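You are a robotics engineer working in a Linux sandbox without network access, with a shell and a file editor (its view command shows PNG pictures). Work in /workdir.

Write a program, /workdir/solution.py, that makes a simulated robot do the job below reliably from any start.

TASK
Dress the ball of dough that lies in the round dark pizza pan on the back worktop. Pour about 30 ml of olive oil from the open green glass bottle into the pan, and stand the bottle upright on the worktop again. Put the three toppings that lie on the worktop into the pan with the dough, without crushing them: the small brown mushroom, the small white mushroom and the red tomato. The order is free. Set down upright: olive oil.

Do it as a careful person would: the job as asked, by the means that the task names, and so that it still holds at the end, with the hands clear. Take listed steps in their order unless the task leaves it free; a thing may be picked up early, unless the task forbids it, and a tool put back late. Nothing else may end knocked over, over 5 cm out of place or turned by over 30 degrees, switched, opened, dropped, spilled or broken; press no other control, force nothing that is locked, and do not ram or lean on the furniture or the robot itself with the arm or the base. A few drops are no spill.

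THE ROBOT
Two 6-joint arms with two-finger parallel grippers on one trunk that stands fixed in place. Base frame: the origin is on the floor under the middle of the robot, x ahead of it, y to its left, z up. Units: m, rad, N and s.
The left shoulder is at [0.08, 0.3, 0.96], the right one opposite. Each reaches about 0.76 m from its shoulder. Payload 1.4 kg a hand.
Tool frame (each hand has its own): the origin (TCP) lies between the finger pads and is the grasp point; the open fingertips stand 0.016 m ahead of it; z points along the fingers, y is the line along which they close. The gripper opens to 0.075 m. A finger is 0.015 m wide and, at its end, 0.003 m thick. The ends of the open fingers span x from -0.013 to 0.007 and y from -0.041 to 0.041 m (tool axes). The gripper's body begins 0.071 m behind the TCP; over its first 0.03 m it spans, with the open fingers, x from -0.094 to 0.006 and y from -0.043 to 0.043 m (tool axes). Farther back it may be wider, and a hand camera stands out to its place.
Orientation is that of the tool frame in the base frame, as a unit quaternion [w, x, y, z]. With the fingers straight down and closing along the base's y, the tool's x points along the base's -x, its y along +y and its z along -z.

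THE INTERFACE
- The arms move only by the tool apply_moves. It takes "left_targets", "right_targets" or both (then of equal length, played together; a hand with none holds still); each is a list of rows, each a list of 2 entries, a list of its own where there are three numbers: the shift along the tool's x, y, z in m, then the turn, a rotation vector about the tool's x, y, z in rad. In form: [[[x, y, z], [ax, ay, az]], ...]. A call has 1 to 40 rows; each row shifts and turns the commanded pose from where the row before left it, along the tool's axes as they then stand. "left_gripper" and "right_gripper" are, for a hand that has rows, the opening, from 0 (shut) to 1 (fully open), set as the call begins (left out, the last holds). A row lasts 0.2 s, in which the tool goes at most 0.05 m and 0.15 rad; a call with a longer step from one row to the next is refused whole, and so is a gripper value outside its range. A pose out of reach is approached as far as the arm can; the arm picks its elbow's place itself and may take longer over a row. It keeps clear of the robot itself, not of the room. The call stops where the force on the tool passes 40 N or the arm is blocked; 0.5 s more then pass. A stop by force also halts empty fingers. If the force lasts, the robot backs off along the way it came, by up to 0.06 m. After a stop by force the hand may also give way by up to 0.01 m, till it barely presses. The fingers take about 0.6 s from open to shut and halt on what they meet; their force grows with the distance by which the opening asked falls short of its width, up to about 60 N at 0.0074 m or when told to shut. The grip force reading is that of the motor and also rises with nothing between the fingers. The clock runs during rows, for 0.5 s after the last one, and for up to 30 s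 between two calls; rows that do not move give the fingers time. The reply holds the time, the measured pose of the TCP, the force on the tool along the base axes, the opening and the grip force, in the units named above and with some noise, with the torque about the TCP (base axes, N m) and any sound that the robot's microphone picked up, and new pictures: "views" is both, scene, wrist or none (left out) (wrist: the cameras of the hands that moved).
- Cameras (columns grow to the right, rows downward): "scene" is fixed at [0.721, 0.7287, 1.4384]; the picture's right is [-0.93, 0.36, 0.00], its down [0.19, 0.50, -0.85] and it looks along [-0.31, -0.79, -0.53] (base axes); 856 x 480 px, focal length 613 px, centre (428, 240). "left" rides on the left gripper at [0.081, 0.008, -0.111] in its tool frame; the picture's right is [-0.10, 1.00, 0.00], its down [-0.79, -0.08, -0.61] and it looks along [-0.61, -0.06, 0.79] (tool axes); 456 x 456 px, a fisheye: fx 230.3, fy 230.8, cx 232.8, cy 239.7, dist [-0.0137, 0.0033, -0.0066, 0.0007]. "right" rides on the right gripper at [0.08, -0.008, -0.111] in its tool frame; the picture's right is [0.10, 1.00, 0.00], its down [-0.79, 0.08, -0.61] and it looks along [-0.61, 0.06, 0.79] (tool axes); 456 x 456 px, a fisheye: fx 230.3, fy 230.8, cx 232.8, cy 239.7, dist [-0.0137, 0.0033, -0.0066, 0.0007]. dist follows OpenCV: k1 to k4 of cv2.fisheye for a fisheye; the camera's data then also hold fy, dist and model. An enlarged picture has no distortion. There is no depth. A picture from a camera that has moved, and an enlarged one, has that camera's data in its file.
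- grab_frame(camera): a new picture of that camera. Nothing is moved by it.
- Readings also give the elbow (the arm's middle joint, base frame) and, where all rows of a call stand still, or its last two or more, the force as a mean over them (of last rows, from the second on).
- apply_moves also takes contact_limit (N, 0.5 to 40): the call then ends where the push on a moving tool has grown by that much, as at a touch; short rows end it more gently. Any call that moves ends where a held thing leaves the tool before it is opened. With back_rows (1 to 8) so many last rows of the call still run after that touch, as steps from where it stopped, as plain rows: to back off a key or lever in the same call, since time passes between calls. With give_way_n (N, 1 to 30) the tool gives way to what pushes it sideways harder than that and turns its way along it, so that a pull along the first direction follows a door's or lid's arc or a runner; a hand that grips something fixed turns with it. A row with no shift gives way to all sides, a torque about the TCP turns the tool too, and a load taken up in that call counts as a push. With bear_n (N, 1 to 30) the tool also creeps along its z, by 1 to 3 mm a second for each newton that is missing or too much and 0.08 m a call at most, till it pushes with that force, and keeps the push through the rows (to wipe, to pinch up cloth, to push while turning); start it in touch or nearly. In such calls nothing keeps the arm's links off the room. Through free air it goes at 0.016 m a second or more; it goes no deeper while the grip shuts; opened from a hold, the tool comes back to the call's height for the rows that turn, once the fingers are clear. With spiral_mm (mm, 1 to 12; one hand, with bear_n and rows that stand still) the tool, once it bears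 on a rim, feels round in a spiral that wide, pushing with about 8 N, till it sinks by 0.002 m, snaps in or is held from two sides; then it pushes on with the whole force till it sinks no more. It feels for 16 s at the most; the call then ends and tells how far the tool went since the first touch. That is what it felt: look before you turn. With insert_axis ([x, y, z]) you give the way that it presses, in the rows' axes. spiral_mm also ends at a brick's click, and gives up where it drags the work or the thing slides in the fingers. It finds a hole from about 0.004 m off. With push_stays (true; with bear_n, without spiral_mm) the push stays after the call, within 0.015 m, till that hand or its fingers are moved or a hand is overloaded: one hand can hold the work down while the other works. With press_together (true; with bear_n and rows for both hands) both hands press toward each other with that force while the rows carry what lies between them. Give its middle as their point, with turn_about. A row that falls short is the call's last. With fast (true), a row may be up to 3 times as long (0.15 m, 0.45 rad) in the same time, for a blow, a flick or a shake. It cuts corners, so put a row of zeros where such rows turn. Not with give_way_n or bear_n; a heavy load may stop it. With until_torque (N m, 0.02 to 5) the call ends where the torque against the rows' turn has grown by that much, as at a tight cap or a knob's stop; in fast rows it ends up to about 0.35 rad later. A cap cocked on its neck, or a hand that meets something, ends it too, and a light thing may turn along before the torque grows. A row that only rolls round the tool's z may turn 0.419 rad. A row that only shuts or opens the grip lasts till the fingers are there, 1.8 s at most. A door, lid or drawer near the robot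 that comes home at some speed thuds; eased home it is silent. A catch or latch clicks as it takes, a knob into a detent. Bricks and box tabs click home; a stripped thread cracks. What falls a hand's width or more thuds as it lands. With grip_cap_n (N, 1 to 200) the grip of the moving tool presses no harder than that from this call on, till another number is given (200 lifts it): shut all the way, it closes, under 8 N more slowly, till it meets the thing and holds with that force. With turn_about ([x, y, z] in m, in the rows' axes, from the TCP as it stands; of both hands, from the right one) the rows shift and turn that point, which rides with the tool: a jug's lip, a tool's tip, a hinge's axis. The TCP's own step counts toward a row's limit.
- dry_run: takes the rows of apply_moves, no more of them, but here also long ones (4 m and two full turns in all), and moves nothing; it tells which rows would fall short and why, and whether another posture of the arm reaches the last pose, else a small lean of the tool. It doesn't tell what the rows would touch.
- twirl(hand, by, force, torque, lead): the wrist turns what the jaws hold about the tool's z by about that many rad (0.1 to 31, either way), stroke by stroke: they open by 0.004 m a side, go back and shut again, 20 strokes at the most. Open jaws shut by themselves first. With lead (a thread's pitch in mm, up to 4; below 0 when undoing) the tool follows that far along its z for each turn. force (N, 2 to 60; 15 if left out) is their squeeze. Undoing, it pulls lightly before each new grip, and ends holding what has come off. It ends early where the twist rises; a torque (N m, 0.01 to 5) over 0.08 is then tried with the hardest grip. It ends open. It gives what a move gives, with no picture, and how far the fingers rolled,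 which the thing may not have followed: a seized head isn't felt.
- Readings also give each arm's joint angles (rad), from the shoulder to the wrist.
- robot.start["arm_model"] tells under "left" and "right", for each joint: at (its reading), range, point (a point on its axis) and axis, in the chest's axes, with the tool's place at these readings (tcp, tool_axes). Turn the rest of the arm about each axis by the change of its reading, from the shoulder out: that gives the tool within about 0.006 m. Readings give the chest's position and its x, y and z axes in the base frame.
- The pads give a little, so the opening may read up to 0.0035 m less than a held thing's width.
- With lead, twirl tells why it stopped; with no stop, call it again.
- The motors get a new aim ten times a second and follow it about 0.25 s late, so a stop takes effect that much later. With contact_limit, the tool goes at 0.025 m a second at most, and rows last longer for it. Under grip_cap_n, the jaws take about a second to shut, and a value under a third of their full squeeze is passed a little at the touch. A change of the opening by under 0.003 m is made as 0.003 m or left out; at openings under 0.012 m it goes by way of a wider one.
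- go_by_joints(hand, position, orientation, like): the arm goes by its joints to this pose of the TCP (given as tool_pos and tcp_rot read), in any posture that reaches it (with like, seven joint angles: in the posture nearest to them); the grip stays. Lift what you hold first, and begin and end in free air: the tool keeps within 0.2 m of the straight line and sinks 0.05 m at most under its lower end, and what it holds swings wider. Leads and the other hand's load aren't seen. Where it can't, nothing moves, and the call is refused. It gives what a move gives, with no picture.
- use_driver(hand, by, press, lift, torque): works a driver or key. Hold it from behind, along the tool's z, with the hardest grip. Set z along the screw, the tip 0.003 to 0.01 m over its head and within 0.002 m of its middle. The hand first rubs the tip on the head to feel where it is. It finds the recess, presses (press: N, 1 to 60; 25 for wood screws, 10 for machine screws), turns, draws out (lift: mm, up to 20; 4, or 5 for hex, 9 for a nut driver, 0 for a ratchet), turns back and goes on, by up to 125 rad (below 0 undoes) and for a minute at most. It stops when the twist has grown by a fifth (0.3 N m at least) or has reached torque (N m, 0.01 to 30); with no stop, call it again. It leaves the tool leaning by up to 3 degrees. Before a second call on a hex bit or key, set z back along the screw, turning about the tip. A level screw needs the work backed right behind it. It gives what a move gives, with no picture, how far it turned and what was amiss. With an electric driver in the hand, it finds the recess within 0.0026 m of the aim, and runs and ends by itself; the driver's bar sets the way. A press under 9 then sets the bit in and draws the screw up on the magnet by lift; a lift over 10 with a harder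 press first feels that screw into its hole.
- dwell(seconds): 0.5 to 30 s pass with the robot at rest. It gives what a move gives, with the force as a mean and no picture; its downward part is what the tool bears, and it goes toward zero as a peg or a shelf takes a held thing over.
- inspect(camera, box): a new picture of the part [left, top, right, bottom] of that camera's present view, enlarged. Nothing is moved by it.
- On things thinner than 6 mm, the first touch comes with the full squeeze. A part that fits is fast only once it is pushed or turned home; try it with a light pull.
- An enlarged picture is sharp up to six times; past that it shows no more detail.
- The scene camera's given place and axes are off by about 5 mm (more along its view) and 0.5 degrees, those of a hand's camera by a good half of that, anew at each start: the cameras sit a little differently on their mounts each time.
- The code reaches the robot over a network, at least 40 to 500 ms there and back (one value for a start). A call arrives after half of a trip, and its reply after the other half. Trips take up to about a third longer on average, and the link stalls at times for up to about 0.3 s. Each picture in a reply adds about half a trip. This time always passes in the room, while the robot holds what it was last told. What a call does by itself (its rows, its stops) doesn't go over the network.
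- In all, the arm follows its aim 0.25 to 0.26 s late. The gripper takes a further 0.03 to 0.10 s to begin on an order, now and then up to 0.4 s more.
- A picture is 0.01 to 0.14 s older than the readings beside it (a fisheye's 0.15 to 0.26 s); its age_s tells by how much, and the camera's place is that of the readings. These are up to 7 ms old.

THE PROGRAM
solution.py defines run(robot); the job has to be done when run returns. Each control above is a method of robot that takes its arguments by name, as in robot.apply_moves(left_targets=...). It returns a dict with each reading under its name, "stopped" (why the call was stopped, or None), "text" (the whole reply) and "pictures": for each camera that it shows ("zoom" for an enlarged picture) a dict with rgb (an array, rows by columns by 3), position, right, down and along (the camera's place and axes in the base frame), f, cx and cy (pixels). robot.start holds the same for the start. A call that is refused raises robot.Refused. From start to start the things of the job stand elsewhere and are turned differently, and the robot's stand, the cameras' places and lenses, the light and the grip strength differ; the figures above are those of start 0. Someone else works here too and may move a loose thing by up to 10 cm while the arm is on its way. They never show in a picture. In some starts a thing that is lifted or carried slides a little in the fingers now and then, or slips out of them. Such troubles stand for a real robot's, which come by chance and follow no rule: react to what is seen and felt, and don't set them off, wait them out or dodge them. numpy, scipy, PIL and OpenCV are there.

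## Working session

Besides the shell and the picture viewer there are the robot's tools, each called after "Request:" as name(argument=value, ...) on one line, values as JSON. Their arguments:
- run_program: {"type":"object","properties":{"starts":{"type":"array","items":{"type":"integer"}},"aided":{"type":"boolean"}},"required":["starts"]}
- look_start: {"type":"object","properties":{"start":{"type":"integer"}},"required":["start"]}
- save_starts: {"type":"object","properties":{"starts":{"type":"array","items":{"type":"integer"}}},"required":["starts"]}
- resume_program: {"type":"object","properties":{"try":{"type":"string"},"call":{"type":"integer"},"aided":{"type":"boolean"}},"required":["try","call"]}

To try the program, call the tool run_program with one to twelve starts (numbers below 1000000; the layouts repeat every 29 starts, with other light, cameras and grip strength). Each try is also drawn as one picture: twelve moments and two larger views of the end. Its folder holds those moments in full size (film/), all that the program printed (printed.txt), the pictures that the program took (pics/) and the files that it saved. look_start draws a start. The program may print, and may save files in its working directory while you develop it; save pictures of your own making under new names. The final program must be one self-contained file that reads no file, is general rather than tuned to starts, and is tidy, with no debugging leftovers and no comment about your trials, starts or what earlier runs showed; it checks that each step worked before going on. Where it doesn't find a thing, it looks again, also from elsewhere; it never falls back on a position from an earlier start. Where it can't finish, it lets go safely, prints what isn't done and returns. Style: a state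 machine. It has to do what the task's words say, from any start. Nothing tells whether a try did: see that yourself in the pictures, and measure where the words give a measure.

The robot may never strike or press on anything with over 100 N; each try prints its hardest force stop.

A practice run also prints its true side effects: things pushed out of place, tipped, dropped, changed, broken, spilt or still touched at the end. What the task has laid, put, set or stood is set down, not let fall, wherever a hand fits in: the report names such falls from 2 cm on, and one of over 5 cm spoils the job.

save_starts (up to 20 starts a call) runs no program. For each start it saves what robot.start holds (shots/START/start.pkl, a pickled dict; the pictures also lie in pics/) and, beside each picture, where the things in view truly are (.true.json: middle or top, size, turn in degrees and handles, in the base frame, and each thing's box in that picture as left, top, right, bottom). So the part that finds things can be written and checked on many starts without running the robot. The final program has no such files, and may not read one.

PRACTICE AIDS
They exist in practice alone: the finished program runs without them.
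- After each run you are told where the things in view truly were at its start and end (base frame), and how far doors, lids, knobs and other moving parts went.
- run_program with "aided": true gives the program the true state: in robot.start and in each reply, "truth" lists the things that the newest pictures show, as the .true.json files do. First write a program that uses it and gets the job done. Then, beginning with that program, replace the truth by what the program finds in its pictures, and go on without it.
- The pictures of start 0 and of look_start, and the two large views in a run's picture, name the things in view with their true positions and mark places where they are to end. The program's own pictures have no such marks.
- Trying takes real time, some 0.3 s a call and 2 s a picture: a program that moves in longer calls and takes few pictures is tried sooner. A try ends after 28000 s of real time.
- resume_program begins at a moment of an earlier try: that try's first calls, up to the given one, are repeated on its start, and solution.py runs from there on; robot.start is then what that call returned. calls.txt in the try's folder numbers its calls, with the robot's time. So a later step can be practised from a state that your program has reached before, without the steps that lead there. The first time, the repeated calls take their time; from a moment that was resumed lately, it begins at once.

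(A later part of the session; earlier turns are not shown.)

```bash
cd /workdir; wc -l src/*.py dev/*.py tools/*; cat src/a_head.py src/b_vision.py
```

```text
    96 src/a_head.py
   337 src/b_vision.py
   166 src/c_arm.py
   300 src/d_map.py
   430 src/e_job.py
    20 dev/a1.py
    15 dev/a2.py
    11 dev/a3.py
     9 dev/a4.py
     9 dev/a5.py
    94 dev/base.py
    35 dev/base2.py
    17 dev/e1.py
    36 dev/e2.py
    21 dev/e3.py
    44 dev/e4.py
    17 dev/e5.py
    90 dev/fit.py
    38 dev/hook.py
  1329 dev/main.py
    58 dev/p1.py
    29 dev/pnp0.py
    26 dev/pnp1.py
    21 dev/t1.py
    18 dev/t10.py
    20 dev/t11.py
    23 dev/t12.py
    14 dev/t2.py
    19 dev/t3.py
    17 dev/t4.py
    17 dev/t5.py
    16 dev/t6.py
    21 dev/t7.py
    26 dev/t8.py
    20 dev/t9.py
    47 dev/vis.py
     4 tools/build.sh
    11 tools/lay.py
    15 tools/m.py
    10 tools/mont.py
  3546 total
"""Dresses the dough in the pizza pan: about 30 ml of olive oil, then three toppings.

The hand cameras find the things, and the same sightings correct the arms' pose readings.
Every grasp and every way is checked for reach and clearance before the arm moves.
The oil is measured by the area of its puddle, which the free hand watches.
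Class Job is the state machine.
"""
from functools import cached_property
from typing import NamedTuple

import cv2
import numpy as np
from scipy.optimize import least_squares

rad = np.radians
UP = np.array([0.0, 0.0, 1.0])

# ------------------------------------------------------------------ the things (m, N, ml)

WORKTOP = 0.82
WORK_AREA = np.array([[0.24, -0.62], [0.90, 0.62]])
PAN_RADIUS, PAN_RIM, PAN_FLOOR, FLOOR_RADIUS = 0.164, 0.843, 0.826, 0.147


class Round(NamedTuple):
    """A thing that looks like a flattened ball."""
    label: str
    radius: float
    half_height: float
    middle: float  # height of its widest part over what it lies on
    top: float


ROUND = {
    "dough": Round("dough", 0.0500, 0.024, 0.018, 0.044),
    "tomato": Round("tomato", 0.0330, 0.027, 0.026, 0.055),
    "white": Round("white mushroom", 0.0250, 0.016, 0.029, 0.045),
    "brown": Round("brown mushroom", 0.0245, 0.015, 0.029, 0.045),
}
TOPPINGS = ("white", "tomato", "brown")
SOFT_GRIP = 4.5

# (height, radius) from the foot to the mouth
BOTTLE = np.array([(0.001, 0.0300), (0.004, 0.0305), (0.131, 0.0305), (0.164, 0.013), (0.198, 0.013)])
BOTTLE_HEIGHT, BOTTLE_MIDDLE = 0.198, 0.10
BOTTLE_WEIGHT, BOTTLE_MASS_HEIGHT = 4.5, 0.075
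OIL_WANTED = 30.0
OIL_PER_AREA = 2700.0  # ml in a square metre of settled puddle


class Trouble(Exception):
    """A step did not work."""


# ------------------------------------------------------------------ geometry

def unit(v):
    return v / np.linalg.norm(v, axis=-1, keepdims=True)


def turn(vector):
    return cv2.Rodrigues(np.asarray(vector, float))[0]


def turn_vector(rotation):
    return cv2.Rodrigues(np.ascontiguousarray(rotation))[0].ravel()


def attitude(yaw, pitch, roll=0.0):
    """Tool axes whose z points along yaw, pitch below the horizon, with the camera underneath."""
    c, s = np.cos(pitch), np.sin(pitch)
    return turn(yaw * UP) @ np.array([[-s, 0, c], [0, 1, 0], [-c, 0, -s]]) @ turn(roll * UP)


def heading(angle):
    return np.stack([np.cos(angle), np.sin(angle), np.zeros_like(angle)], -1)


def bearing(v):
    return np.arctan2(v[1], v[0])


def at_height(xy, z):
    xy = np.asarray(xy, float)[..., :2]
    return np.concatenate([xy, np.broadcast_to(z, xy.shape[:-1])[..., None]], -1)


def in_work_area(points):
    xy = points[..., :2]
    return ((xy > WORK_AREA[0]) & (xy < WORK_AREA[1])).all(-1)


def grid(xs, ys):
    return np.stack(np.meshgrid(xs, ys, indexing="ij"), -1)


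# ------------------------------------------------------------------ pictures

class Picture:
    """A picture with its camera's pose, which can be corrected afterwards."""

    def __init__(self, data):
        self.rgb = data["rgb"].astype(np.float32)
        self.read_position = self.position = np.array(data["position"], float)
        self.read_axes = self.axes = np.array([data["right"], data["down"], data["along"]], float).T
        self.focal = np.array([data["f"], data.get("fy", data["f"])])
        self.centre = np.array([data["cx"], data["cy"]])
        self.size = np.array(self.rgb.shape[1::-1])
        self.bend = data["dist"] if data.get("model") == "fisheye" else None

    def correct(self, rotation, shift):
        self.position, self.axes = rotation @ self.read_position + shift, rotation @ self.read_axes

    def stretch(self, angle):
        return 1 + sum(k * angle ** (2 * i + 2) for i, k in enumerate(self.bend))

    def project(self, points):
        v = (points - self.position) @ self.axes
        if self.bend is None:
            return self.centre + self.focal * v[..., :2] / np.maximum(v[..., 2:], 1e-3)
        off_axis = np.linalg.norm(v[..., :2], axis=-1, keepdims=True) + 1e-12
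        angle = np.arctan2(off_axis, v[..., 2:])
        return self.centre + self.focal * v[..., :2] / off_axis * angle * self.stretch(np.minimum(angle, 1.4))

    def rays(self, pixels):
        xy = (pixels - self.centre) / self.focal
        if self.bend is None:
            return unit(at_height(xy, 1.0)) @ self.axes.T
        angle = bent = np.linalg.norm(xy, axis=-1, keepdims=True) + 1e-12
        for _ in range(4):
            angle = bent / self.stretch(angle)
        return np.concatenate([xy / bent * np.sin(angle), np.cos(angle)], -1) @ self.axes.T

    def shows(self, pixels):
        inside = ((pixels > 2) & (pixels < self.size - 3)).all(-1)
        if self.bend is not None:
            inside &= np.linalg.norm((pixels - self.centre) / self.focal, axis=-1) < 1.07
        return inside

    @staticmethod
    def sample(image, pixels):
        table = np.asarray(pixels, np.float32).reshape(-1, pixels.shape[-2], 2)
        values = cv2.remap(image, table, None, cv2.INTER_LINEAR, borderMode=cv2.BORDER_REPLICATE)
        return values.reshape(pixels.shape[:-1] + image.shape[2:])

    @cached_property
    def colours(self):
        """Lightness, redness and yellowness as logarithms, so that exposure and cast only shift them."""
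        log = np.log(cv2.GaussianBlur(self.rgb, (0, 0), 0.7) + 6)
        return np.dstack([log.mean(2), log[..., 0] - log[..., 1], log[..., 1] - log[..., 2]])

    @cached_property
    def tones(self):
        """The colours relative to those of the worktop."""
        pixels = grid(np.arange(2, self.size[0], 6), np.arange(2, self.size[1], 6)).reshape(-1, 2)
        pixels = pixels[self.shows(pixels)]
        rays = self.rays(pixels)
        hits = self.position + rays * (WORKTOP - self.position[2]) / np.minimum(rays[:, 2:], -1e-6)
        on_top = in_work_area(hits) & (hits[:, 0] > 0.42)
        pixels = pixels[on_top] if on_top.sum() > 50 else pixels
        return self.colours - np.median(self.colours[pixels[:, 1], pixels[:, 0]], axis=0)


# ------------------------------------------------------------------ finding round things

class Sighting(NamedTuple):
    """A thing's middle in the camera's axes, with the relative errors across and along the view."""
    offset: np.ndarray
    across: float
    along: float

    def point(self, picture):
        return picture.position + picture.axes @ self.offset


def has_colour(name, tones):
    light, red, yellow = np.moveaxis(tones, -1, 0)
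    if name == "tomato":
        return (red > 0.5) & (light > -0.8)
    if name == "brown":
        return (red > 0.09) & (red < 0.5) & (yellow > 0.1) & (light > 0.1)
    return (light > 0.4) & (abs(red) < 0.1) & (yellow < 0.25)


def flatness(thing, way):
    return np.sqrt(way[2] ** 2 + (thing.half_height / thing.radius) ** 2 * (1 - way[2] ** 2))


def colour_seeds(picture, name):
    """Directions and angular radii of the largest discs that fit into patches of a thing's colour."""
    mask = has_colour(name, picture.tones).astype(np.uint8)
    outlines = cv2.findContours(mask, cv2.RETR_CCOMP, cv2.CHAIN_APPROX_SIMPLE)[0]
    for outline in outlines:
        cv2.drawContours(mask, [outline], 0, 1, cv2.FILLED)
    depth = cv2.distanceTransform(mask, cv2.DIST_L2, 5)
    rows, columns = np.nonzero((depth >= 3) & (depth == cv2.dilate(depth, np.ones((7, 7)))))
    taken = []
    for i in np.argsort(-depth[rows, columns])[:200]:
        pixel, radius = np.array([columns[i], rows[i]], float), depth[rows[i], columns[i]]
        if all(np.linalg.norm(pixel - other) > reach for other, reach in taken):
            taken.append((pixel, radius))
            way, *rim = picture.rays(pixel + radius * np.array([(0, 0), (1, 0), (0, 1), (-1, 0), (0, -1)]))
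            yield way, np.linalg.norm(rim - way, axis=1).mean() / flatness(ROUND[name], way)


def measure_round(picture, name, way, angle):
    """Fits a round thing's outline near a guess; None where there is none of that colour."""
    thing, pixel = ROUND[name], 1 / picture.focal[0]
    signal = picture.rgb[..., 0] - picture.rgb[..., 1] if name == "tomato" else picture.rgb[..., 0]
    signal = cv2.GaussianBlur(signal, (0, 0), 0.7)
    spokes = heading(np.linspace(0, 2 * np.pi, 48, endpoint=False))[:, :2]
    each, near = np.arange(len(spokes)), np.arange(-2, 3)
    for least, most in ((0.6, 1.55), (0.8, 1.2)):
        level = unit(np.cross(way, UP + 1e-6))
        plane = np.array([level, flatness(thing, way) * np.cross(way, level)])
        radii = np.arange(least * angle - pixel, most * angle + 2 * pixel, pixel / 2)
        pixels = picture.project(picture.position + way + radii[:, None] * (spokes @ plane)[:, None])
        profile = picture.sample(signal, pixels)
        fall = np.maximum(profile[:, :-2] - profile[:, 2:], 1e-3)
        edge = np.clip(fall.argmax(1), 2, fall.shape[1] - 3)
        weights = fall[each[:, None], edge[:, None] + near] ** 2
        reach = radii[edge + 1] + pixel / 2 * (weights @ near) / weights.sum(1)
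        seen = picture.shows(pixels[each, np.minimum(edge + 5, len(radii) - 1)])
        if seen.mean() < 0.55:
            return None
        points, tolerance = (reach[:, None] * spokes)[seen], 0.025 * angle + 0.3 * pixel
        fit = least_squares(lambda x: (np.linalg.norm(points - x[:2], axis=1) - x[2]) / tolerance,
                            [0, 0, np.median(reach[seen])], loss="cauchy", x_scale=angle)
        way, angle = unit(way + fit.x[:2] @ plane), fit.x[2]
        if not 3 * pixel < angle < 0.6:
            return None
    inner, outer = (picture.sample(picture.tones, picture.project(picture.position + way + share * spokes @ plane))
                    for share in (0.7 * angle, 1.15 * angle + 2 * pixel))
    stands_out = (inner - outer)[:, 1 if name == "tomato" else 0] > 0.25
    fitting = ((abs(fit.fun) < 2) & stands_out[seen]).sum() / len(spokes)
    if "LOG" in globals(): LOG.append((way, angle, fitting, has_colour(name, inner).mean(), np.median(inner, 0), inner[:,0].std()))
    if fitting < 0.55 or has_colour(name, inner).mean() < 0.55:
        return None
    doubt = 1 + 8 * (1 - fitting)
    return Sighting(way @ picture.axes * thing.radius / np.sin(np.arctan(angle)),
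                    doubt * (0.3 * pixel + 0.015 * angle), doubt * (0.02 + 0.4 * pixel / angle))


def find_round(picture, name, expected=None):
    """All sightings of a round thing that could lie on the worktop."""
    thing, seeds = ROUND[name], []
    for way, angle in colour_seeds(picture, name):
        distance = thing.radius / np.sin(angle)
        height = picture.position[2] + way[2] * distance - WORKTOP - thing.middle
        if abs(height) < 0.02 + 0.4 * distance and distance < 1.6:
            seeds.append((abs(height) / distance, way, angle))
    seeds = [seed[1:] for seed in sorted(seeds, key=lambda seed: seed[0])[:5]]
    if expected is not None and picture.shows(picture.project(expected)):
        offset = expected - picture.position
        seeds.append((unit(offset), thing.radius / np.linalg.norm(offset)))
    return [s for s in (measure_round(picture, name, *seed) for seed in seeds) if s is not None]


# ------------------------------------------------------------------ finding the bottle and the pan

def edge_scores(picture, pixels, normals, reach):
    """How much like an outline it looks at each half pixel along the normals: a step with calm outside."""
    steps = np.arange(-reach - 1, reach + 4.1, 0.5)
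    line = pixels[:, None] + steps[:, None] * normals[:, None]
    sideways = normals[:, None, ::-1] * [1, -1]
    profile = np.mean([picture.sample(picture.colours, line + k * sideways) for k in range(-2, 3)], axis=0)
    step = ((profile[:, 4:] - profile[:, :-4]) ** 2).sum(2)
    step /= step + 0.1 ** 2
    return (step[:, :-6] - 0.3 * (step[:, 5:-1] + step[:, 6:])).astype(np.float32)


def fit_outline(picture, outline, guess, spread):
    """The parameters near guess for which outline(parameters) lies best on edges, and how well."""
    guess, spread = np.array(guess, float), np.array(spread, float)
    best, chance = guess, np.random.default_rng(0)
    for width in (1.0, 0.35, 0.12):
        points, outward = outline(best)
        pixels = picture.project(points)
        seen = picture.shows(pixels)
        if seen.mean() < 0.5:
            return guess, 0.0
        normals = unit(picture.project(points + 1e-4 * outward) - pixels)
        slopes = np.stack([100 * ((picture.project(outline(best + nudge / 100)[0]) - pixels) * normals).sum(1)
                           for nudge in np.diag(spread)], 1)[seen]
        reach = min(int(3 * width * np.linalg.norm(slopes, axis=1).max()) + 3, 120)
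        scores = edge_scores(picture, pixels[seen], normals[seen], reach)
        mean, covariance = np.zeros(len(guess)), width ** 2 * np.eye(len(guess))
        for _ in range(7):
            blur = np.sqrt(((slopes @ covariance) * slopes).sum(1).mean())
            smooth = cv2.GaussianBlur(scores, (2 * int(blur) + 3, 1), max(0.3, 0.35 * blur))
            tries = chance.multivariate_normal(mean, covariance, 2500)
            places = np.clip(np.rint(2 * (tries @ slopes.T + reach)).astype(int), 0, scores.shape[1] - 1)
            quality = smooth[np.arange(len(scores)), places].mean(1)
            elite = np.argsort(quality - 0.004 * ((tries + (best - guess) / spread) ** 2).sum(1))[-40:]
            mean, covariance = tries[elite].mean(0), 1.3 * np.cov(tries[elite].T) + 1e-6 * np.eye(len(guess))
        best = best + mean * spread
    return best, quality[elite].mean()


def bottle_outline(eye, foot, axis, up_to=BOTTLE_HEIGHT):
    """Points on the bottle's outline as seen from eye, and the outward directions there."""
    height = (eye - foot) @ axis
    toward = eye - foot - height * axis
    distance = np.linalg.norm(toward)
    plane = np.array([toward, np.cross(axis, toward)]) / distance
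    z = np.tile(np.linspace(0.004, up_to - 0.003, 36), 2)
    radius = np.interp(z, *BOTTLE.T)
    slope = (np.interp(z + 0.001, *BOTTLE.T) - np.interp(z - 0.001, *BOTTLE.T)) / 0.002
    around = np.arccos(np.clip((radius + slope * (height - z)) / distance, -0.9, 0.9)) * np.repeat([1, -1], 36)
    radial = heading(around)[:, :2] @ plane
    points = [foot + z[:, None] * axis + radius[:, None] * radial]
    outward = [radial - slope[:, None] * axis]
    for (z, radius), side, count in ((BOTTLE[0], -1, 19), (BOTTLE[-1], 1, 7)):
        if z <= up_to:
            radial = heading(np.linspace(-1.1, 1.1, count) + np.pi * (side * (height - z) > 0))[:, :2] @ plane
            points.append(foot + z * axis + radius * radial)
            across = np.cross(np.cross(axis, radial), points[-1] - eye)
            outward.append(across * side * np.sign(across @ axis)[:, None])
    return np.vstack(points), unit(np.vstack(outward))


def measure_bottle(picture, foot, axis, shift, lean, up_to=BOTTLE_HEIGHT):
    """The bottle's foot and axis near a guess, and how well its outline fits."""
    sideways = unit(np.cross(axis, picture.position - foot))
    plane = np.array([sideways, np.cross(sideways, axis)])

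    def pose(x):
        leaning = unit(axis + x[3:] @ plane)
        return x[:3] - BOTTLE_MIDDLE * leaning, leaning

    x, quality = fit_outline(picture, lambda x: bottle_outline(picture.position, *pose(x), up_to),
                             np.r_[foot + BOTTLE_MIDDLE * axis, 0, 0], [shift] * 3 + [lean] * 2)
    return (*pose(x), quality)


def column_means(picture, image, places, heights, aside=0.0):
    """The mean of an image over upright lines at the places; NaN where they are mostly out of view."""
    sideways = unit(np.cross(at_height(places, WORKTOP) - picture.position, UP))
    points = (at_height(places, WORKTOP) + aside * sideways)[..., None, :] + heights[:, None] * UP
    pixels = picture.project(points)
    seen = picture.shows(pixels)
    mean = (picture.sample(image, pixels) * seen).sum(-1) / np.maximum(seen.sum(-1), 1)
    return np.where(seen.mean(-1) > 0.6, mean, np.nan)


def peaks(places, scores, least, apart):
    """The best places with a score over least, at least that far apart."""
    places, scores, found = places.reshape(-1, 2), np.nan_to_num(scores.ravel(), nan=-np.inf), []
    while scores.max() > least and len(found) < 6:
        found.append(places[scores.argmax()])
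        scores = np.where(np.linalg.norm(places - found[-1], axis=1) < apart, -np.inf, scores)
    return found


def places_near(low, high, step=0.008):
    return grid(*(np.arange(a, b, step) for a, b in zip(low, high)))


def bottle_likeness(picture, places):
    """High where an upright thing with a yellow-green foot and a dark top stands at a place."""
    light, red, yellow = np.moveaxis(cv2.GaussianBlur(picture.tones, (0, 0), 1.0), -1, 0)
    green = np.clip(yellow - 2.5 * np.maximum(red, 0) - 2 * np.maximum(light - 0.1, 0), 0, 0.3) / 0.3
    foot, body, neck = np.linspace(0, 0.012, 3), np.linspace(0.02, 0.13, 8), np.linspace(0.145, 0.19, 4)

    def contrast(image, heights, inner, outer):
        mean = [column_means(picture, image, places, heights, aside) for aside in (-outer, -inner, inner, outer)]
        return (mean[1] + mean[2] - mean[0] - mean[3]) / 2

    dark = np.clip(-light, -0.4, 0.6)
    return (contrast(green, foot, 0.018, 0.045) + 0.5 * contrast(green, body, 0.018, 0.045)
            + 0.7 * contrast(dark, neck, 0.006, 0.035))


def find_bottle(picture, low, high):
    """The sighting of the upright bottle between two corners, or None."""
    places, best = places_near(low, high), None
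    for place in peaks(places, bottle_likeness(picture, places), 0.25, 0.04)[:3]:
        foot, axis, quality = measure_bottle(picture, at_height(place, WORKTOP), UP, 0.008, 0.015)
        if quality > (best[0] if best else 0.42):
            best = quality, foot + BOTTLE_MIDDLE * axis
    return best and Sighting((best[1] - picture.position) @ picture.axes, 0.006, 0.025)


def find_brown_posts(pictures):
    """Places of upright reddish-brown things, such as a pepper mill, that all pictures agree on."""
    places, shares = places_near(*WORK_AREA), []
    for picture in pictures:
        red = cv2.GaussianBlur(picture.tones[..., 1], (0, 0), 1.2)
        brown = ((red > 0.08) & (red < 0.7) & (picture.tones[..., 0] < 0.4)).astype(np.float32)
        shares.append(column_means(picture, brown, places, np.linspace(0.005, 0.11, 8)))
    return peaks(places, np.mean(shares, axis=0), 0.6, 0.05)


def measure_pan(picture, guess):
    """The pan's middle near a guess, and how well its rim fits."""
    outward = heading(np.linspace(0, 2 * np.pi, 90, endpoint=False))
    middle, quality = fit_outline(picture, lambda x: (x + PAN_RADIUS * outward, outward),
                                  at_height(guess, PAN_RIM), [0.03, 0.03, 0.002])
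    return middle[:2], quality


# ------------------------------------------------------------------ measuring the oil

class Puddle:
    """Measures the oil on the pan's floor by comparing enlarged pictures with one of the dry pan."""
    CELL = 0.0015

    def __init__(self, pan, spot, dry):
        steps = np.arange(-0.16, 0.16, self.CELL)
        self.points = at_height(pan + grid(steps, steps), PAN_FLOOR)
        self.floor = np.linalg.norm(self.points[..., :2] - pan, axis=-1) < FLOOR_RADIUS + 0.006
        self.near_spot = np.linalg.norm(self.points[..., :2] - spot, axis=-1) < 0.04
        self.dry = self.from_above(dry)

    def from_above(self, picture):
        pixels = picture.project(self.points)
        self.floor &= picture.shows(pixels)
        return cv2.GaussianBlur(picture.sample(picture.colours, pixels), (0, 0), 1.3)

    def volume(self, picture):
        change = self.from_above(picture) - self.dry
        change -= np.median(change[self.floor], axis=0)
        noise = 1.5 * np.median(abs(change[self.floor]), axis=0)
        wet = (change[..., 2] > max(0.085, 3 * noise[2])) | (change[..., 0] > max(0.14, 4 * noise[0]))
        disc = cv2.getStructuringElement(cv2.MORPH_ELLIPSE, (7, 7))
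        wet = cv2.morphologyEx((wet & self.floor).astype(np.uint8), cv2.MORPH_CLOSE, disc)
        wet = cv2.morphologyEx(wet, cv2.MORPH_OPEN, disc)
        cv2.drawContours(wet, cv2.findContours(wet, cv2.RETR_EXTERNAL, cv2.CHAIN_APPROX_SIMPLE)[0], -1, 1, cv2.FILLED)
        patches = cv2.connectedComponents(wet)[1]
        self.wet = np.isin(patches, patches[self.near_spot & (wet > 0)])
        return self.wet.sum() * self.CELL ** 2 * OIL_PER_AREA
```

```bash
cd /workdir; cat src/c_arm.py src/d_map.py
```

```text
# ------------------------------------------------------------------ the arms

JOINTS = [0, 1, 3, 4, 5, 6]  # the moving ones among the seven readings
STIFFNESS = np.array([80.0, 80.0, 80.0, 10.0, 10.0, 10.0])  # N m / rad
CAMERA = np.array([0.081, 0.0, -0.111])
OPENING = 0.075


def mirrored(*balls):
    return [(x, side * y, z, radius) for x, y, z, radius in balls for side in (1, -1)]


# balls (x, y, z, radius) in the tool frame that cover the open fingers and the rest of the hand
FINGERS = np.array(mirrored((-0.003, 0.038, 0.009, 0.007), (-0.006, 0.036, -0.012, 0.010),
                            (-0.010, 0.034, -0.032, 0.014), (-0.014, 0.030, -0.056, 0.018),
                            (-0.045, 0.030, -0.058, 0.016)))
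HAND = np.array(mirrored((-0.018, 0.022, -0.092, 0.027), (-0.070, 0.022, -0.092, 0.027), (0.088, 0.008, -0.120, 0.017))
                + [(0.015, 0, -0.125, 0.012), (0.05, 0, -0.123, 0.012), (-0.044, 0, -0.135, 0.033),
                   (-0.044, 0, -0.185, 0.035), (-0.044, 0, -0.24, 0.042), (-0.11, 0, -0.165, 0.042)])


def gripping(width, *held):
    """Balls for the fingers when they are that far apart, and for what they hold."""
    fingers = FINGERS.copy()
    fingers[:, 1] -= np.sign(fingers[:, 1]) * (OPENING - min(width, OPENING)) / 2
    return np.vstack([fingers, *held])


class Arm:
    """One arm. Joint angles are true ones: the readings plus an offset that the pictures tell."""

    def __init__(self, name, start):
        model, chest = start["arm_model"][name], np.array(start["chest position"])
        self.name = name
        self.rest = np.array(model["at"])[JOINTS]
        self.limits = np.array(model["range"])[JOINTS].T + [[rad(3)], [-rad(3)]]
        self.limits[0, 1], self.limits[0, 2], self.limits[1, 2] = rad(-55), rad(12), rad(155)
        self.points = np.array(model["point"])[JOINTS] + chest
        self.axes = unit(np.array(model["axis"])[JOINTS])
        self.cross = np.cross(np.eye(3), self.axes[:, None])
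        self.tcp = np.array(model["tcp"]) + chest
        u, _, v = np.linalg.svd(np.array(model["tool_axes"]).T)
        self.tool = u @ v
        self.shoulder = self.points[0]
        self.side = np.sign(self.shoulder[1])
        self.offset = np.zeros(6)
        self.load, self.mass_at = 0.0, np.zeros(3)
        self.holds, self.grip = None, FINGERS
        self.read(start)
        self.restart()
        self.home = self.solve([0.30, 0.28 * self.side, 1.13], attitude(-rad(10) * self.side, rad(60)))

    def read(self, reply):
        self.reading = np.array(reply[self.name + "_joint angles"])[JOINTS]
        self.width = reply[self.name + "_width"]

    def restart(self):
        """Takes the measured pose as the commanded one."""
        self.aim, self.trim, self.commanded = self.reading, np.zeros(6), self.reading

    @property
    def q(self):
        return self.aim + self.offset

    def chain(self, q):
        """The tool's position and axes and the joints' points and axes, for one or many postures."""
        angle = (q - self.rest)[..., None, None]
        turns = np.eye(3) + np.sin(angle) * self.cross + (1 - np.cos(angle)) * (self.cross @ self.cross)
        rotation, shift = np.broadcast_to(np.eye(3), turns.shape[:-3] + (3, 3)), 0.0
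        points, axes = np.empty(q.shape + (3,)), np.empty(q.shape + (3,))
        for i in range(6):
            points[..., i, :], axes[..., i, :] = rotation @ self.points[i] + shift, rotation @ self.axes[i]
            rotation = rotation @ turns[..., i, :, :]
            shift = points[..., i, :] - rotation @ self.points[i]
        return rotation @ self.tcp + shift, rotation @ self.tool, points, axes

    def pose(self, q=None):
        """The tool's pose in a posture; without one, where it has got to."""
        return self.chain(self.reading + self.offset if q is None else q)[:2]

    def correction(self, offset):
        """The rotation and shift from what is read to what is true."""
        (p0, r0), (p1, r1) = self.pose(self.reading), self.pose(self.reading + offset)
        return r1 @ r0.T, p1 - r1 @ r0.T @ p0

    def solve(self, position, rotation, seed=None):
        """The posture for a tool pose, or None."""
        q = self.rest.copy() if seed is None else seed.copy()
        for _ in range(25):
            p, r, points, axes = self.chain(q)
            error = np.r_[position - p, 0.2 * turn_vector(rotation @ r.T)]
            if error @ error < 2e-4 ** 2:
                return q
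            jacobian = np.hstack([np.cross(axes, p - points), 0.2 * axes]).T
            step = np.linalg.solve(jacobian.T @ jacobian + 1e-4 * np.eye(6), jacobian.T @ error)
            before, q = q, np.clip(q + step * min(1, 0.5 / abs(step).max()), *(self.limits + self.offset))
            if abs(q - before).max() < 2e-4:
                break
        return None

    def follow(self, poses, seed=None):
        """The postures for a sequence of tool poses, or None."""
        path = []
        for position, rotation in poses:
            seed = self.solve(position, rotation, seed)
            if seed is None:
                return None
            path.append(seed)
        return path

    def rise(self, q, height):
        """Postures straight up from q; the fingers lift toward the horizon where the reach demands it."""
        (position, rotation), path = self.pose(q), []
        for z in np.linspace(0, height, int(height / 0.035) + 2)[1:]:
            for tilt in [0.0] if self.holds == "bottle" else rad([0, 5, 10, 16, 24]):
                higher = self.solve(position + z * UP, rotation @ turn([0, -tilt, 0]), q)
                if higher is not None:
                    break
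            else:
                break
            q, rotation = higher, rotation @ turn([0, -tilt, 0])
            path.append(q)
        return path

    def balls(self, q, grip):
        """Middles and radii of balls that cover the grip, the hand and the forearm, in this order."""
        position, rotation, points, _ = self.chain(q)
        own = np.vstack([grip, HAND])
        share = np.linspace(0.2, 1, 5)[:, None]
        forearm = (1 - share) * points[..., 3:4, :] + share * points[..., 2:3, :]
        hand = position[..., None, :] + own[:, :3] @ np.swapaxes(rotation, -1, -2)
        return np.concatenate([hand, forearm], -2), np.r_[own[:, 3], [0.037] * len(share)]

    def sag(self, q):
        """How far the joints give for each newton that the hand carries."""
        position, rotation, points, axes = self.chain(q)
        return np.cross(axes, (position + rotation @ self.mass_at)[..., None, :] - points)[..., 2] / STIFFNESS

    def rows(self, path, speed, load, trim):
        """Rows that lead smoothly along the postures while load and trim change to the given ones."""
        aims = dense([self.aim] + [q - self.offset for q in path], least=8)
        share = np.linspace(0, 1, len(aims))[:, None]
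        commands = aims + self.trim + share * (trim - self.trim)
        commands += self.sag(aims) * (self.load + share * (load - self.load))
        commands[0] = self.commanded
        positions, rotations = self.pose(commands)
        turns = [np.linalg.norm(turn_vector(a.T @ b)) for a, b in zip(rotations, rotations[1:])]
        lengths = np.maximum(np.linalg.norm(np.diff(positions, axis=0), axis=1) / 0.042, np.array(turns) / 0.12)
        along = np.r_[0, np.cumsum(lengths + 1e-9)]
        time = np.linspace(0, 1, int(1.5 * along[-1] / speed) + 2)[1:]
        commands = np.array([np.interp(time ** 2 * (3 - 2 * time) * along[-1], along, c) for c in commands.T]).T
        rows, (p0, r0) = [], self.pose(self.commanded)
        for p1, r1 in zip(*self.pose(commands)):
            rows.append([((p1 - p0) @ r0).tolist(), turn_vector(r0.T @ r1).tolist()])
            p0, r0 = p1, r1
        self.aim, self.load, self.trim, self.commanded = aims[-1], load, trim, commands[-1]
        return rows


def dense(path, least=1):
    """The postures of a path in joint space, with small steps between them."""
    legs = [np.linspace(a, b, max(int(abs(b - a).max() / 0.04) + 1, least // (len(path) - 1)) + 1)[1:]
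            for a, b in zip(path, path[1:])]
    return np.vstack([path[0], *legs])


# ------------------------------------------------------------------ the map

OFFSET_SPREAD = rad([1.5, 2.0, 2.0, 4.0, 3.0, 4.0])
OFFSET_DRIFT = rad([0.3, 0.4, 0.4, 0.8, 0.6, 0.8])  # over a long move


class Map:
    """Where the things are. One Kalman filter holds their places and the arms' joint offsets."""

    def __init__(self, arms):
        self.arms = arms
        self.slot = {arm.name: slice(6 * i, 6 * i + 6) for i, arm in enumerate(arms)}
        self.slot.update({name: slice(12 + 2 * i, 14 + 2 * i) for i, name in enumerate([*ROUND, "bottle"])})
        self.state = np.zeros(22)
        self.covariance = np.diag(np.r_[OFFSET_SPREAD, OFFSET_SPREAD, np.ones(10)] ** 2)
        self.last_look = {arm.name: arm.reading for arm in arms}
        self.known, self.pan, self.posts = set(), None, []

    def place(self, name):
        return self.state[self.slot[name]].copy()

    def in_pan(self, place):
        return self.pan is not None and np.linalg.norm(place[:2] - self.pan) < FLOOR_RADIUS

    def middle(self, name, place=None):
        place = self.place(name) if place is None else place
        ground = PAN_FLOOR if name == "dough" or self.in_pan(place) else WORKTOP
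        return at_height(place, ground + (BOTTLE_MIDDLE if name == "bottle" else ROUND[name].middle))

    def put(self, name, place, spread):
        """Notes that a thing is now about there."""
        self.state, self.covariance = self.moved(name, place, spread)
        self.known.add(name)

    def moved(self, name, place, spread):
        state, covariance, slot = self.state.copy(), self.covariance.copy(), self.slot[name]
        covariance[slot], covariance[:, slot] = 0, 0
        state[slot], covariance[slot, slot] = place[:2], spread ** 2 * np.eye(2)
        return state, covariance

    def weigh(self, arm, picture, name, sighting, anew):
        """How surprising a sighting is, and the filter's state after it."""
        prior, covariance = self.moved(name, sighting.point(picture), 0.3) if anew else (self.state, self.covariance)
        state, slopes = prior, np.zeros((3, len(prior)))
        slopes[:2, self.slot[name]] = np.eye(2)
        for _ in range(3):
            middle = self.middle(name, state[self.slot[name]])
            if arm:
                offset = state[self.slot[arm.name]]
                picture.correct(*arm.correction(offset))
                points, axes = arm.chain(arm.reading + offset)[2:]
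                slopes[:, self.slot[arm.name]] = np.cross(middle - points, axes).T
            view = sighting.point(picture) - picture.position
            along = np.outer(view, view)
            across = sighting.across if arm else sighting.across + 0.012
            noise = sighting.along ** 2 * along + across ** 2 * (view @ view * np.eye(3) - along)
            miss = sighting.point(picture) - middle + slopes @ (state - prior)
            weight = np.linalg.inv(slopes @ covariance @ slopes.T + noise + 0.001 ** 2 * np.eye(3))
            gain = covariance @ slopes.T @ weight
            state = prior + gain @ miss
        if arm:
            picture.correct(*arm.correction(arm.offset))
        return miss @ weight @ miss, state, covariance - gain @ slopes @ covariance

    def take(self, arm, picture, name, sightings):
        """Takes the sighting that fits best, as the thing in its place or else as the thing moved."""
        for anew, limit in ((False, 20), (True, 10))[name not in self.known:]:
            results = [self.weigh(arm, picture, name, sighting, anew) for sighting in sightings]
            results = [r for r in results if r[0] < limit and self.plausible(name, r[1][self.slot[name]])]
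            if results:
                _, self.state, self.covariance = min(results, key=lambda result: result[0])
                self.known.add(name)
                for each in self.arms:
                    each.offset = self.state[self.slot[each.name]]
                if arm:
                    picture.correct(*arm.correction(arm.offset))
                return True
        return False

    def plausible(self, name, place):
        return in_work_area(place) and (name not in self.known or np.linalg.norm(place - self.place(name)) < 0.16)

    def absorb(self, arm, picture):
        """Updates the map from a picture (of the scene camera without an arm); returns the round things seen."""
        drift = np.r_[np.zeros(12), np.full(10, 0.0007)]
        if arm:
            travel = np.linalg.norm(arm.reading - self.last_look[arm.name])
            drift[self.slot[arm.name]] = OFFSET_DRIFT * np.clip(travel, 0.15, 1)
            self.last_look[arm.name] = arm.reading
            picture.correct(*arm.correction(arm.offset))
        self.covariance = self.covariance + np.diag(drift ** 2)
        seen = set()
        for name in ROUND:
            if all(each.holds != name for each in self.arms):
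                expected = self.middle(name) if name in self.known else None
                if self.take(arm, picture, name, find_round(picture, name, expected)):
                    seen.add(name)
        return seen

    def absorb_bottle(self, arm, picture):
        near = "bottle" in self.known
        low, high = (self.place("bottle") - 0.13, self.place("bottle") + 0.13) if near else WORK_AREA
        sighting = find_bottle(picture, low, high)
        return sighting is not None and self.take(arm, picture, "bottle", [sighting])

    def absorb_pan(self, picture):
        middle, quality = measure_pan(picture, self.place("dough"))
        if quality > 0.3:
            self.pan = middle
        return quality > 0.3

    def obstacles(self, without):
        """Upright cylinders (x, y, radius, top) round all that stands on the worktop."""
        cylinders = [(*post, 0.028, WORKTOP + 0.15) for post in self.posts]
        for name in self.known - {without} - {arm.holds for arm in self.arms}:
            x, y, z = self.middle(name)
            if name == "bottle":
                cylinders += [(x, y, 0.031, WORKTOP + 0.15), (x, y, 0.017, WORKTOP + BOTTLE_HEIGHT)]
            else:
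                thing = ROUND[name]
                top = z - thing.middle + thing.top
                cylinders += [(x, y, thing.radius, (z + top) / 2), (x, y, 0.8 * thing.radius, top)]
        return np.array(cylinders).reshape(-1, 4)

    def clearance(self, arm, postures, grip=None, without=None):
        """The least gap between the arm and anything else, in each posture."""
        grip = arm.grip if grip is None else grip
        middles, radii = arm.balls(np.asarray(postures), grip)
        cylinders = self.obstacles(without)
        beside = np.linalg.norm(middles[..., None, :2] - cylinders[:, :2], axis=-1) - cylinders[:, 2]
        above = middles[..., 2:] - cylinders[:, 3]
        if self.pan is not None:
            from_wall = abs(np.linalg.norm(middles[..., None, :2] - self.pan, axis=-1) - PAN_RADIUS + 0.005) - 0.006
            beside, above = np.dstack([beside, from_wall]), np.dstack([above, middles[..., 2:] - PAN_RIM])
        gaps = np.hypot(np.maximum(beside, 0), np.maximum(above, 0)) + np.minimum(np.maximum(beside, above), 0)
        # the fingers and what they hold are meant to come close to the worktop
        ground = middles[..., 2:] - WORKTOP + 0.025 * (np.arange(len(radii)) < len(grip))[:, None]
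        other = self.arms[arm is self.arms[0]]
        other_middles, other_radii = other.balls(other.q, other.grip)
        apart = np.linalg.norm(middles[..., None, :] - other_middles, axis=-1) - other_radii - 0.01
        return (np.dstack([gaps, ground, apart]).min(-1) - radii).min(-1)


# ------------------------------------------------------------------ planning

ROOMY = 0.03
STANDOFFS = (0.09, 0.045, 0.0)
LIFT = 0.055
SPOT_BEARINGS = {"white": rad(-70), "tomato": rad(-160), "brown": rad(100)}


def lifted(position, rotation, height=LIFT):
    """A pose above the given one, drawn back a little to spare a stretched arm."""
    return position + height * (UP - 0.25 * at_height(rotation[:, 2], 0.0)), rotation


def backed(position, rotation, distance):
    return position - distance * rotation[:, 2], rotation


def awkwardness(arm, swing):
    """Turning the hand aside counts more where the wrist then swings out over the cluttered ends of the worktop."""
    return abs(swing) * (2.5 if swing * arm.side < 0 else 1)


def best_of(options):
    return max(options, key=lambda option: option[0], default=None)


def plan_route(world, arm, goal):
    """Postures that lead to goal with room to spare, over things if need be."""
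    def options():
        yield [goal]
        for height in (0.04, 0.09, 0.15, 0.22):
            up, down = arm.rise(arm.q, height), arm.rise(goal, height)[::-1]
            yield up + [goal]
            yield down + [goal]
            yield up + down + [goal]
            if arm.holds != "bottle":
                yield up + [arm.home] + down + [goal]

    rated = []
    for path in options():
        postures = dense([arm.q] + path)
        gaps, positions = world.clearance(arm, postures), arm.pose(postures)[0]
        wanted = np.minimum(*(gaps[end] + 0.2 * np.linalg.norm(positions - positions[end], axis=1) for end in (0, -1)))
        rated.append(((gaps - np.minimum(wanted, ROOMY)).min(), gaps.min() - min(gaps[0], 0.006), path))
        if rated[-1][0] > -0.003:
            return path
    _, spare, path = best_of(rated)
    if spare < -0.003:
        raise Trouble("there is no free way")
    return path


def plan_spot(world, arm, name, pitch, held):
    """The score and tool pose for setting down a topping, held at that point of the tool, beside the dough."""
    thing, options = ROUND[name], []
    grip = gripping(2 * thing.radius + 0.012)
    others = [other for other in world.known & set(ROUND) if other != name]
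    for angle in rad(np.arange(0, 360, 15)):
        spot = at_height(world.pan + 0.1 * heading(angle)[:2], PAN_FLOOR + thing.middle)
        room = min(np.linalg.norm(spot[:2] - world.place(other)) - ROUND[other].radius - thing.radius
                   + 0.015 * (other == "dough") for other in others)
        for swing in rad([0, 20, -20]) if room > 0.015 else []:
            rotation = attitude(bearing(spot - arm.shoulder) + swing, pitch)
            pose = spot - rotation @ held, rotation
            path = arm.follow([lifted(*pose), pose, backed(*pose, 0.05)])
            if path is not None:
                gap = min(world.clearance(arm, dense(path), grip, without=name).min(), 0.018)
                options.append((gap + 0.5 * min(room - ROOMY, 0) - 0.004 * abs(swing)
                                + 0.002 * (np.cos(angle - SPOT_BEARINGS[name]) - 1), pose))
    return best_of(options)


def plan_topping_grasp(world, name):
    """The arm and tool axes with which a topping is best taken and set down again."""
    middle, options = world.middle(name), []
    for arm in sorted(world.arms, key=lambda arm: np.linalg.norm(middle - arm.shoulder)):
        for pitch in rad([58, 51, 66, 45, 40, 35]):
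            grasps = []
            for swing in rad([0, 15, -15, 30, -30, 45, -45, 60, -60]):
                pose = middle, attitude(bearing(middle - arm.shoulder) + swing, pitch)
                path = arm.follow([backed(*pose, STANDOFFS[0]), pose, lifted(*pose)])
                if path is not None:
                    gap = min(world.clearance(arm, dense(path), FINGERS, without=name).min(), 0.025)
                    grasps.append((gap - 0.004 * awkwardness(arm, swing), gap, pose[1]))
            if grasps and best_of(grasps)[1] > 0.003:
                score, _, rotation = best_of(grasps)
                spot = plan_spot(world, arm, name, pitch, np.zeros(3))
                options.append((score + (spot[0] if spot else -0.01) - 0.006 * abs(pitch - rad(55)), arm, rotation))
                if options[-1][0] > 0.038:
                    return arm, rotation
        if options and best_of(options)[0] > 0.02:
            break
    if not options:
        raise Trouble(f"the {ROUND[name].label} cannot be reached")
    return best_of(options)[1:]


def bottle_grasp_pose(world, rotation, height):
    return at_height(world.place("bottle") + 0.008 * unit(rotation[:2, 2]), WORKTOP + height), rotation


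def plan_bottle_grasp(world, arm):
    """The tool axes and the height for taking the bottle from the side."""
    options = []
    for height, pitch, dislike in ((0.095, rad(21), 0.0), (0.102, rad(24), 0.002), (0.110, rad(27), 0.005)):
        for swing in rad([0, 12, -12, 24, -24, 36, -36]):
            rotation = attitude(bearing(world.middle("bottle") - arm.shoulder) + swing, pitch)
            pose = bottle_grasp_pose(world, rotation, height)
            path = arm.follow([backed(*pose, STANDOFFS[0]), pose, lifted(*pose)])
            if path is not None:
                gap = min(world.clearance(arm, dense(path), FINGERS, without="bottle").min(), 0.025)
                if gap > 0.003:
                    options.append((gap - dislike - 0.01 * awkwardness(arm, swing), rotation, height))
    if not options:
        raise Trouble("the bottle cannot be reached")
    return best_of(options)[1:]


def plan_pour_spot(world, arm):
    """Where the oil is to land: on the pan's floor near the robot, well clear of the dough and the wall."""
    angles = rad(180 + arm.side * np.array([25, 10, 40, -5, 55, -20]))
    spots = world.pan + 0.098 * heading(angles)[:, :2]
    return spots[np.argmax(np.minimum(np.linalg.norm(spots - world.place("dough"), axis=1), 0.09))]


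def plan_pour(world, arm, spot, foot, axis):
    """Postures that roll the held bottle, a step at a time, from upright until its mouth is low over the spot."""
    mouth, grasp_pitch, options = foot + BOTTLE_HEIGHT * axis, np.arctan2(-axis[2], -axis[0]), []
    rolls = rad(np.r_[0:64:8, 64:106:1.4])
    for swing in rad([15, 5, 25, -5, 35]):
        yaw, poses = bearing(at_height(spot, 0.0) - arm.shoulder) + arm.side * swing, []
        for roll in rolls:
            pitch = np.interp(roll, rad([0, 64]), [grasp_pitch, rad(14)])
            rotation = attitude(yaw, pitch, arm.side * roll)
            rising = (rotation @ axis)[2]
            height = WORKTOP + 0.08 + BOTTLE_HEIGHT * max(rising, 0) + 0.031 * np.sqrt(1 - min(rising ** 2, 1))
            short = 0.08 * max(1 - roll / rad(56), 0) * heading(yaw + arm.side * rad(70))
            poses.append((at_height(spot, height) + short - rotation @ mouth, rotation))
        path = arm.follow(poses, arm.q)
        if path is not None:
            options.append((min(world.clearance(arm, path).min(), 0.025) - 0.002 * len(options), path))
    if not options or best_of(options)[0] < 0.003:
        raise Trouble("there is no room to pour")
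    return best_of(options)[1], int(np.searchsorted(rolls, rad(63)))


def plan_view(world, arm, target, views):
    """The first posture with room to spare in which the camera sees target from (yaw, elevation, distance)."""
    for yaw, elevation, distance in views:
        rotation = attitude(yaw, elevation + rad(5))
        eye = target - distance * attitude(yaw, elevation)[:, 2]
        q = arm.solve(eye - rotation @ CAMERA, rotation)
        if q is not None and world.clearance(arm, [q])[0] > ROOMY:
            return q
    raise Trouble("there is no place to look from")
```

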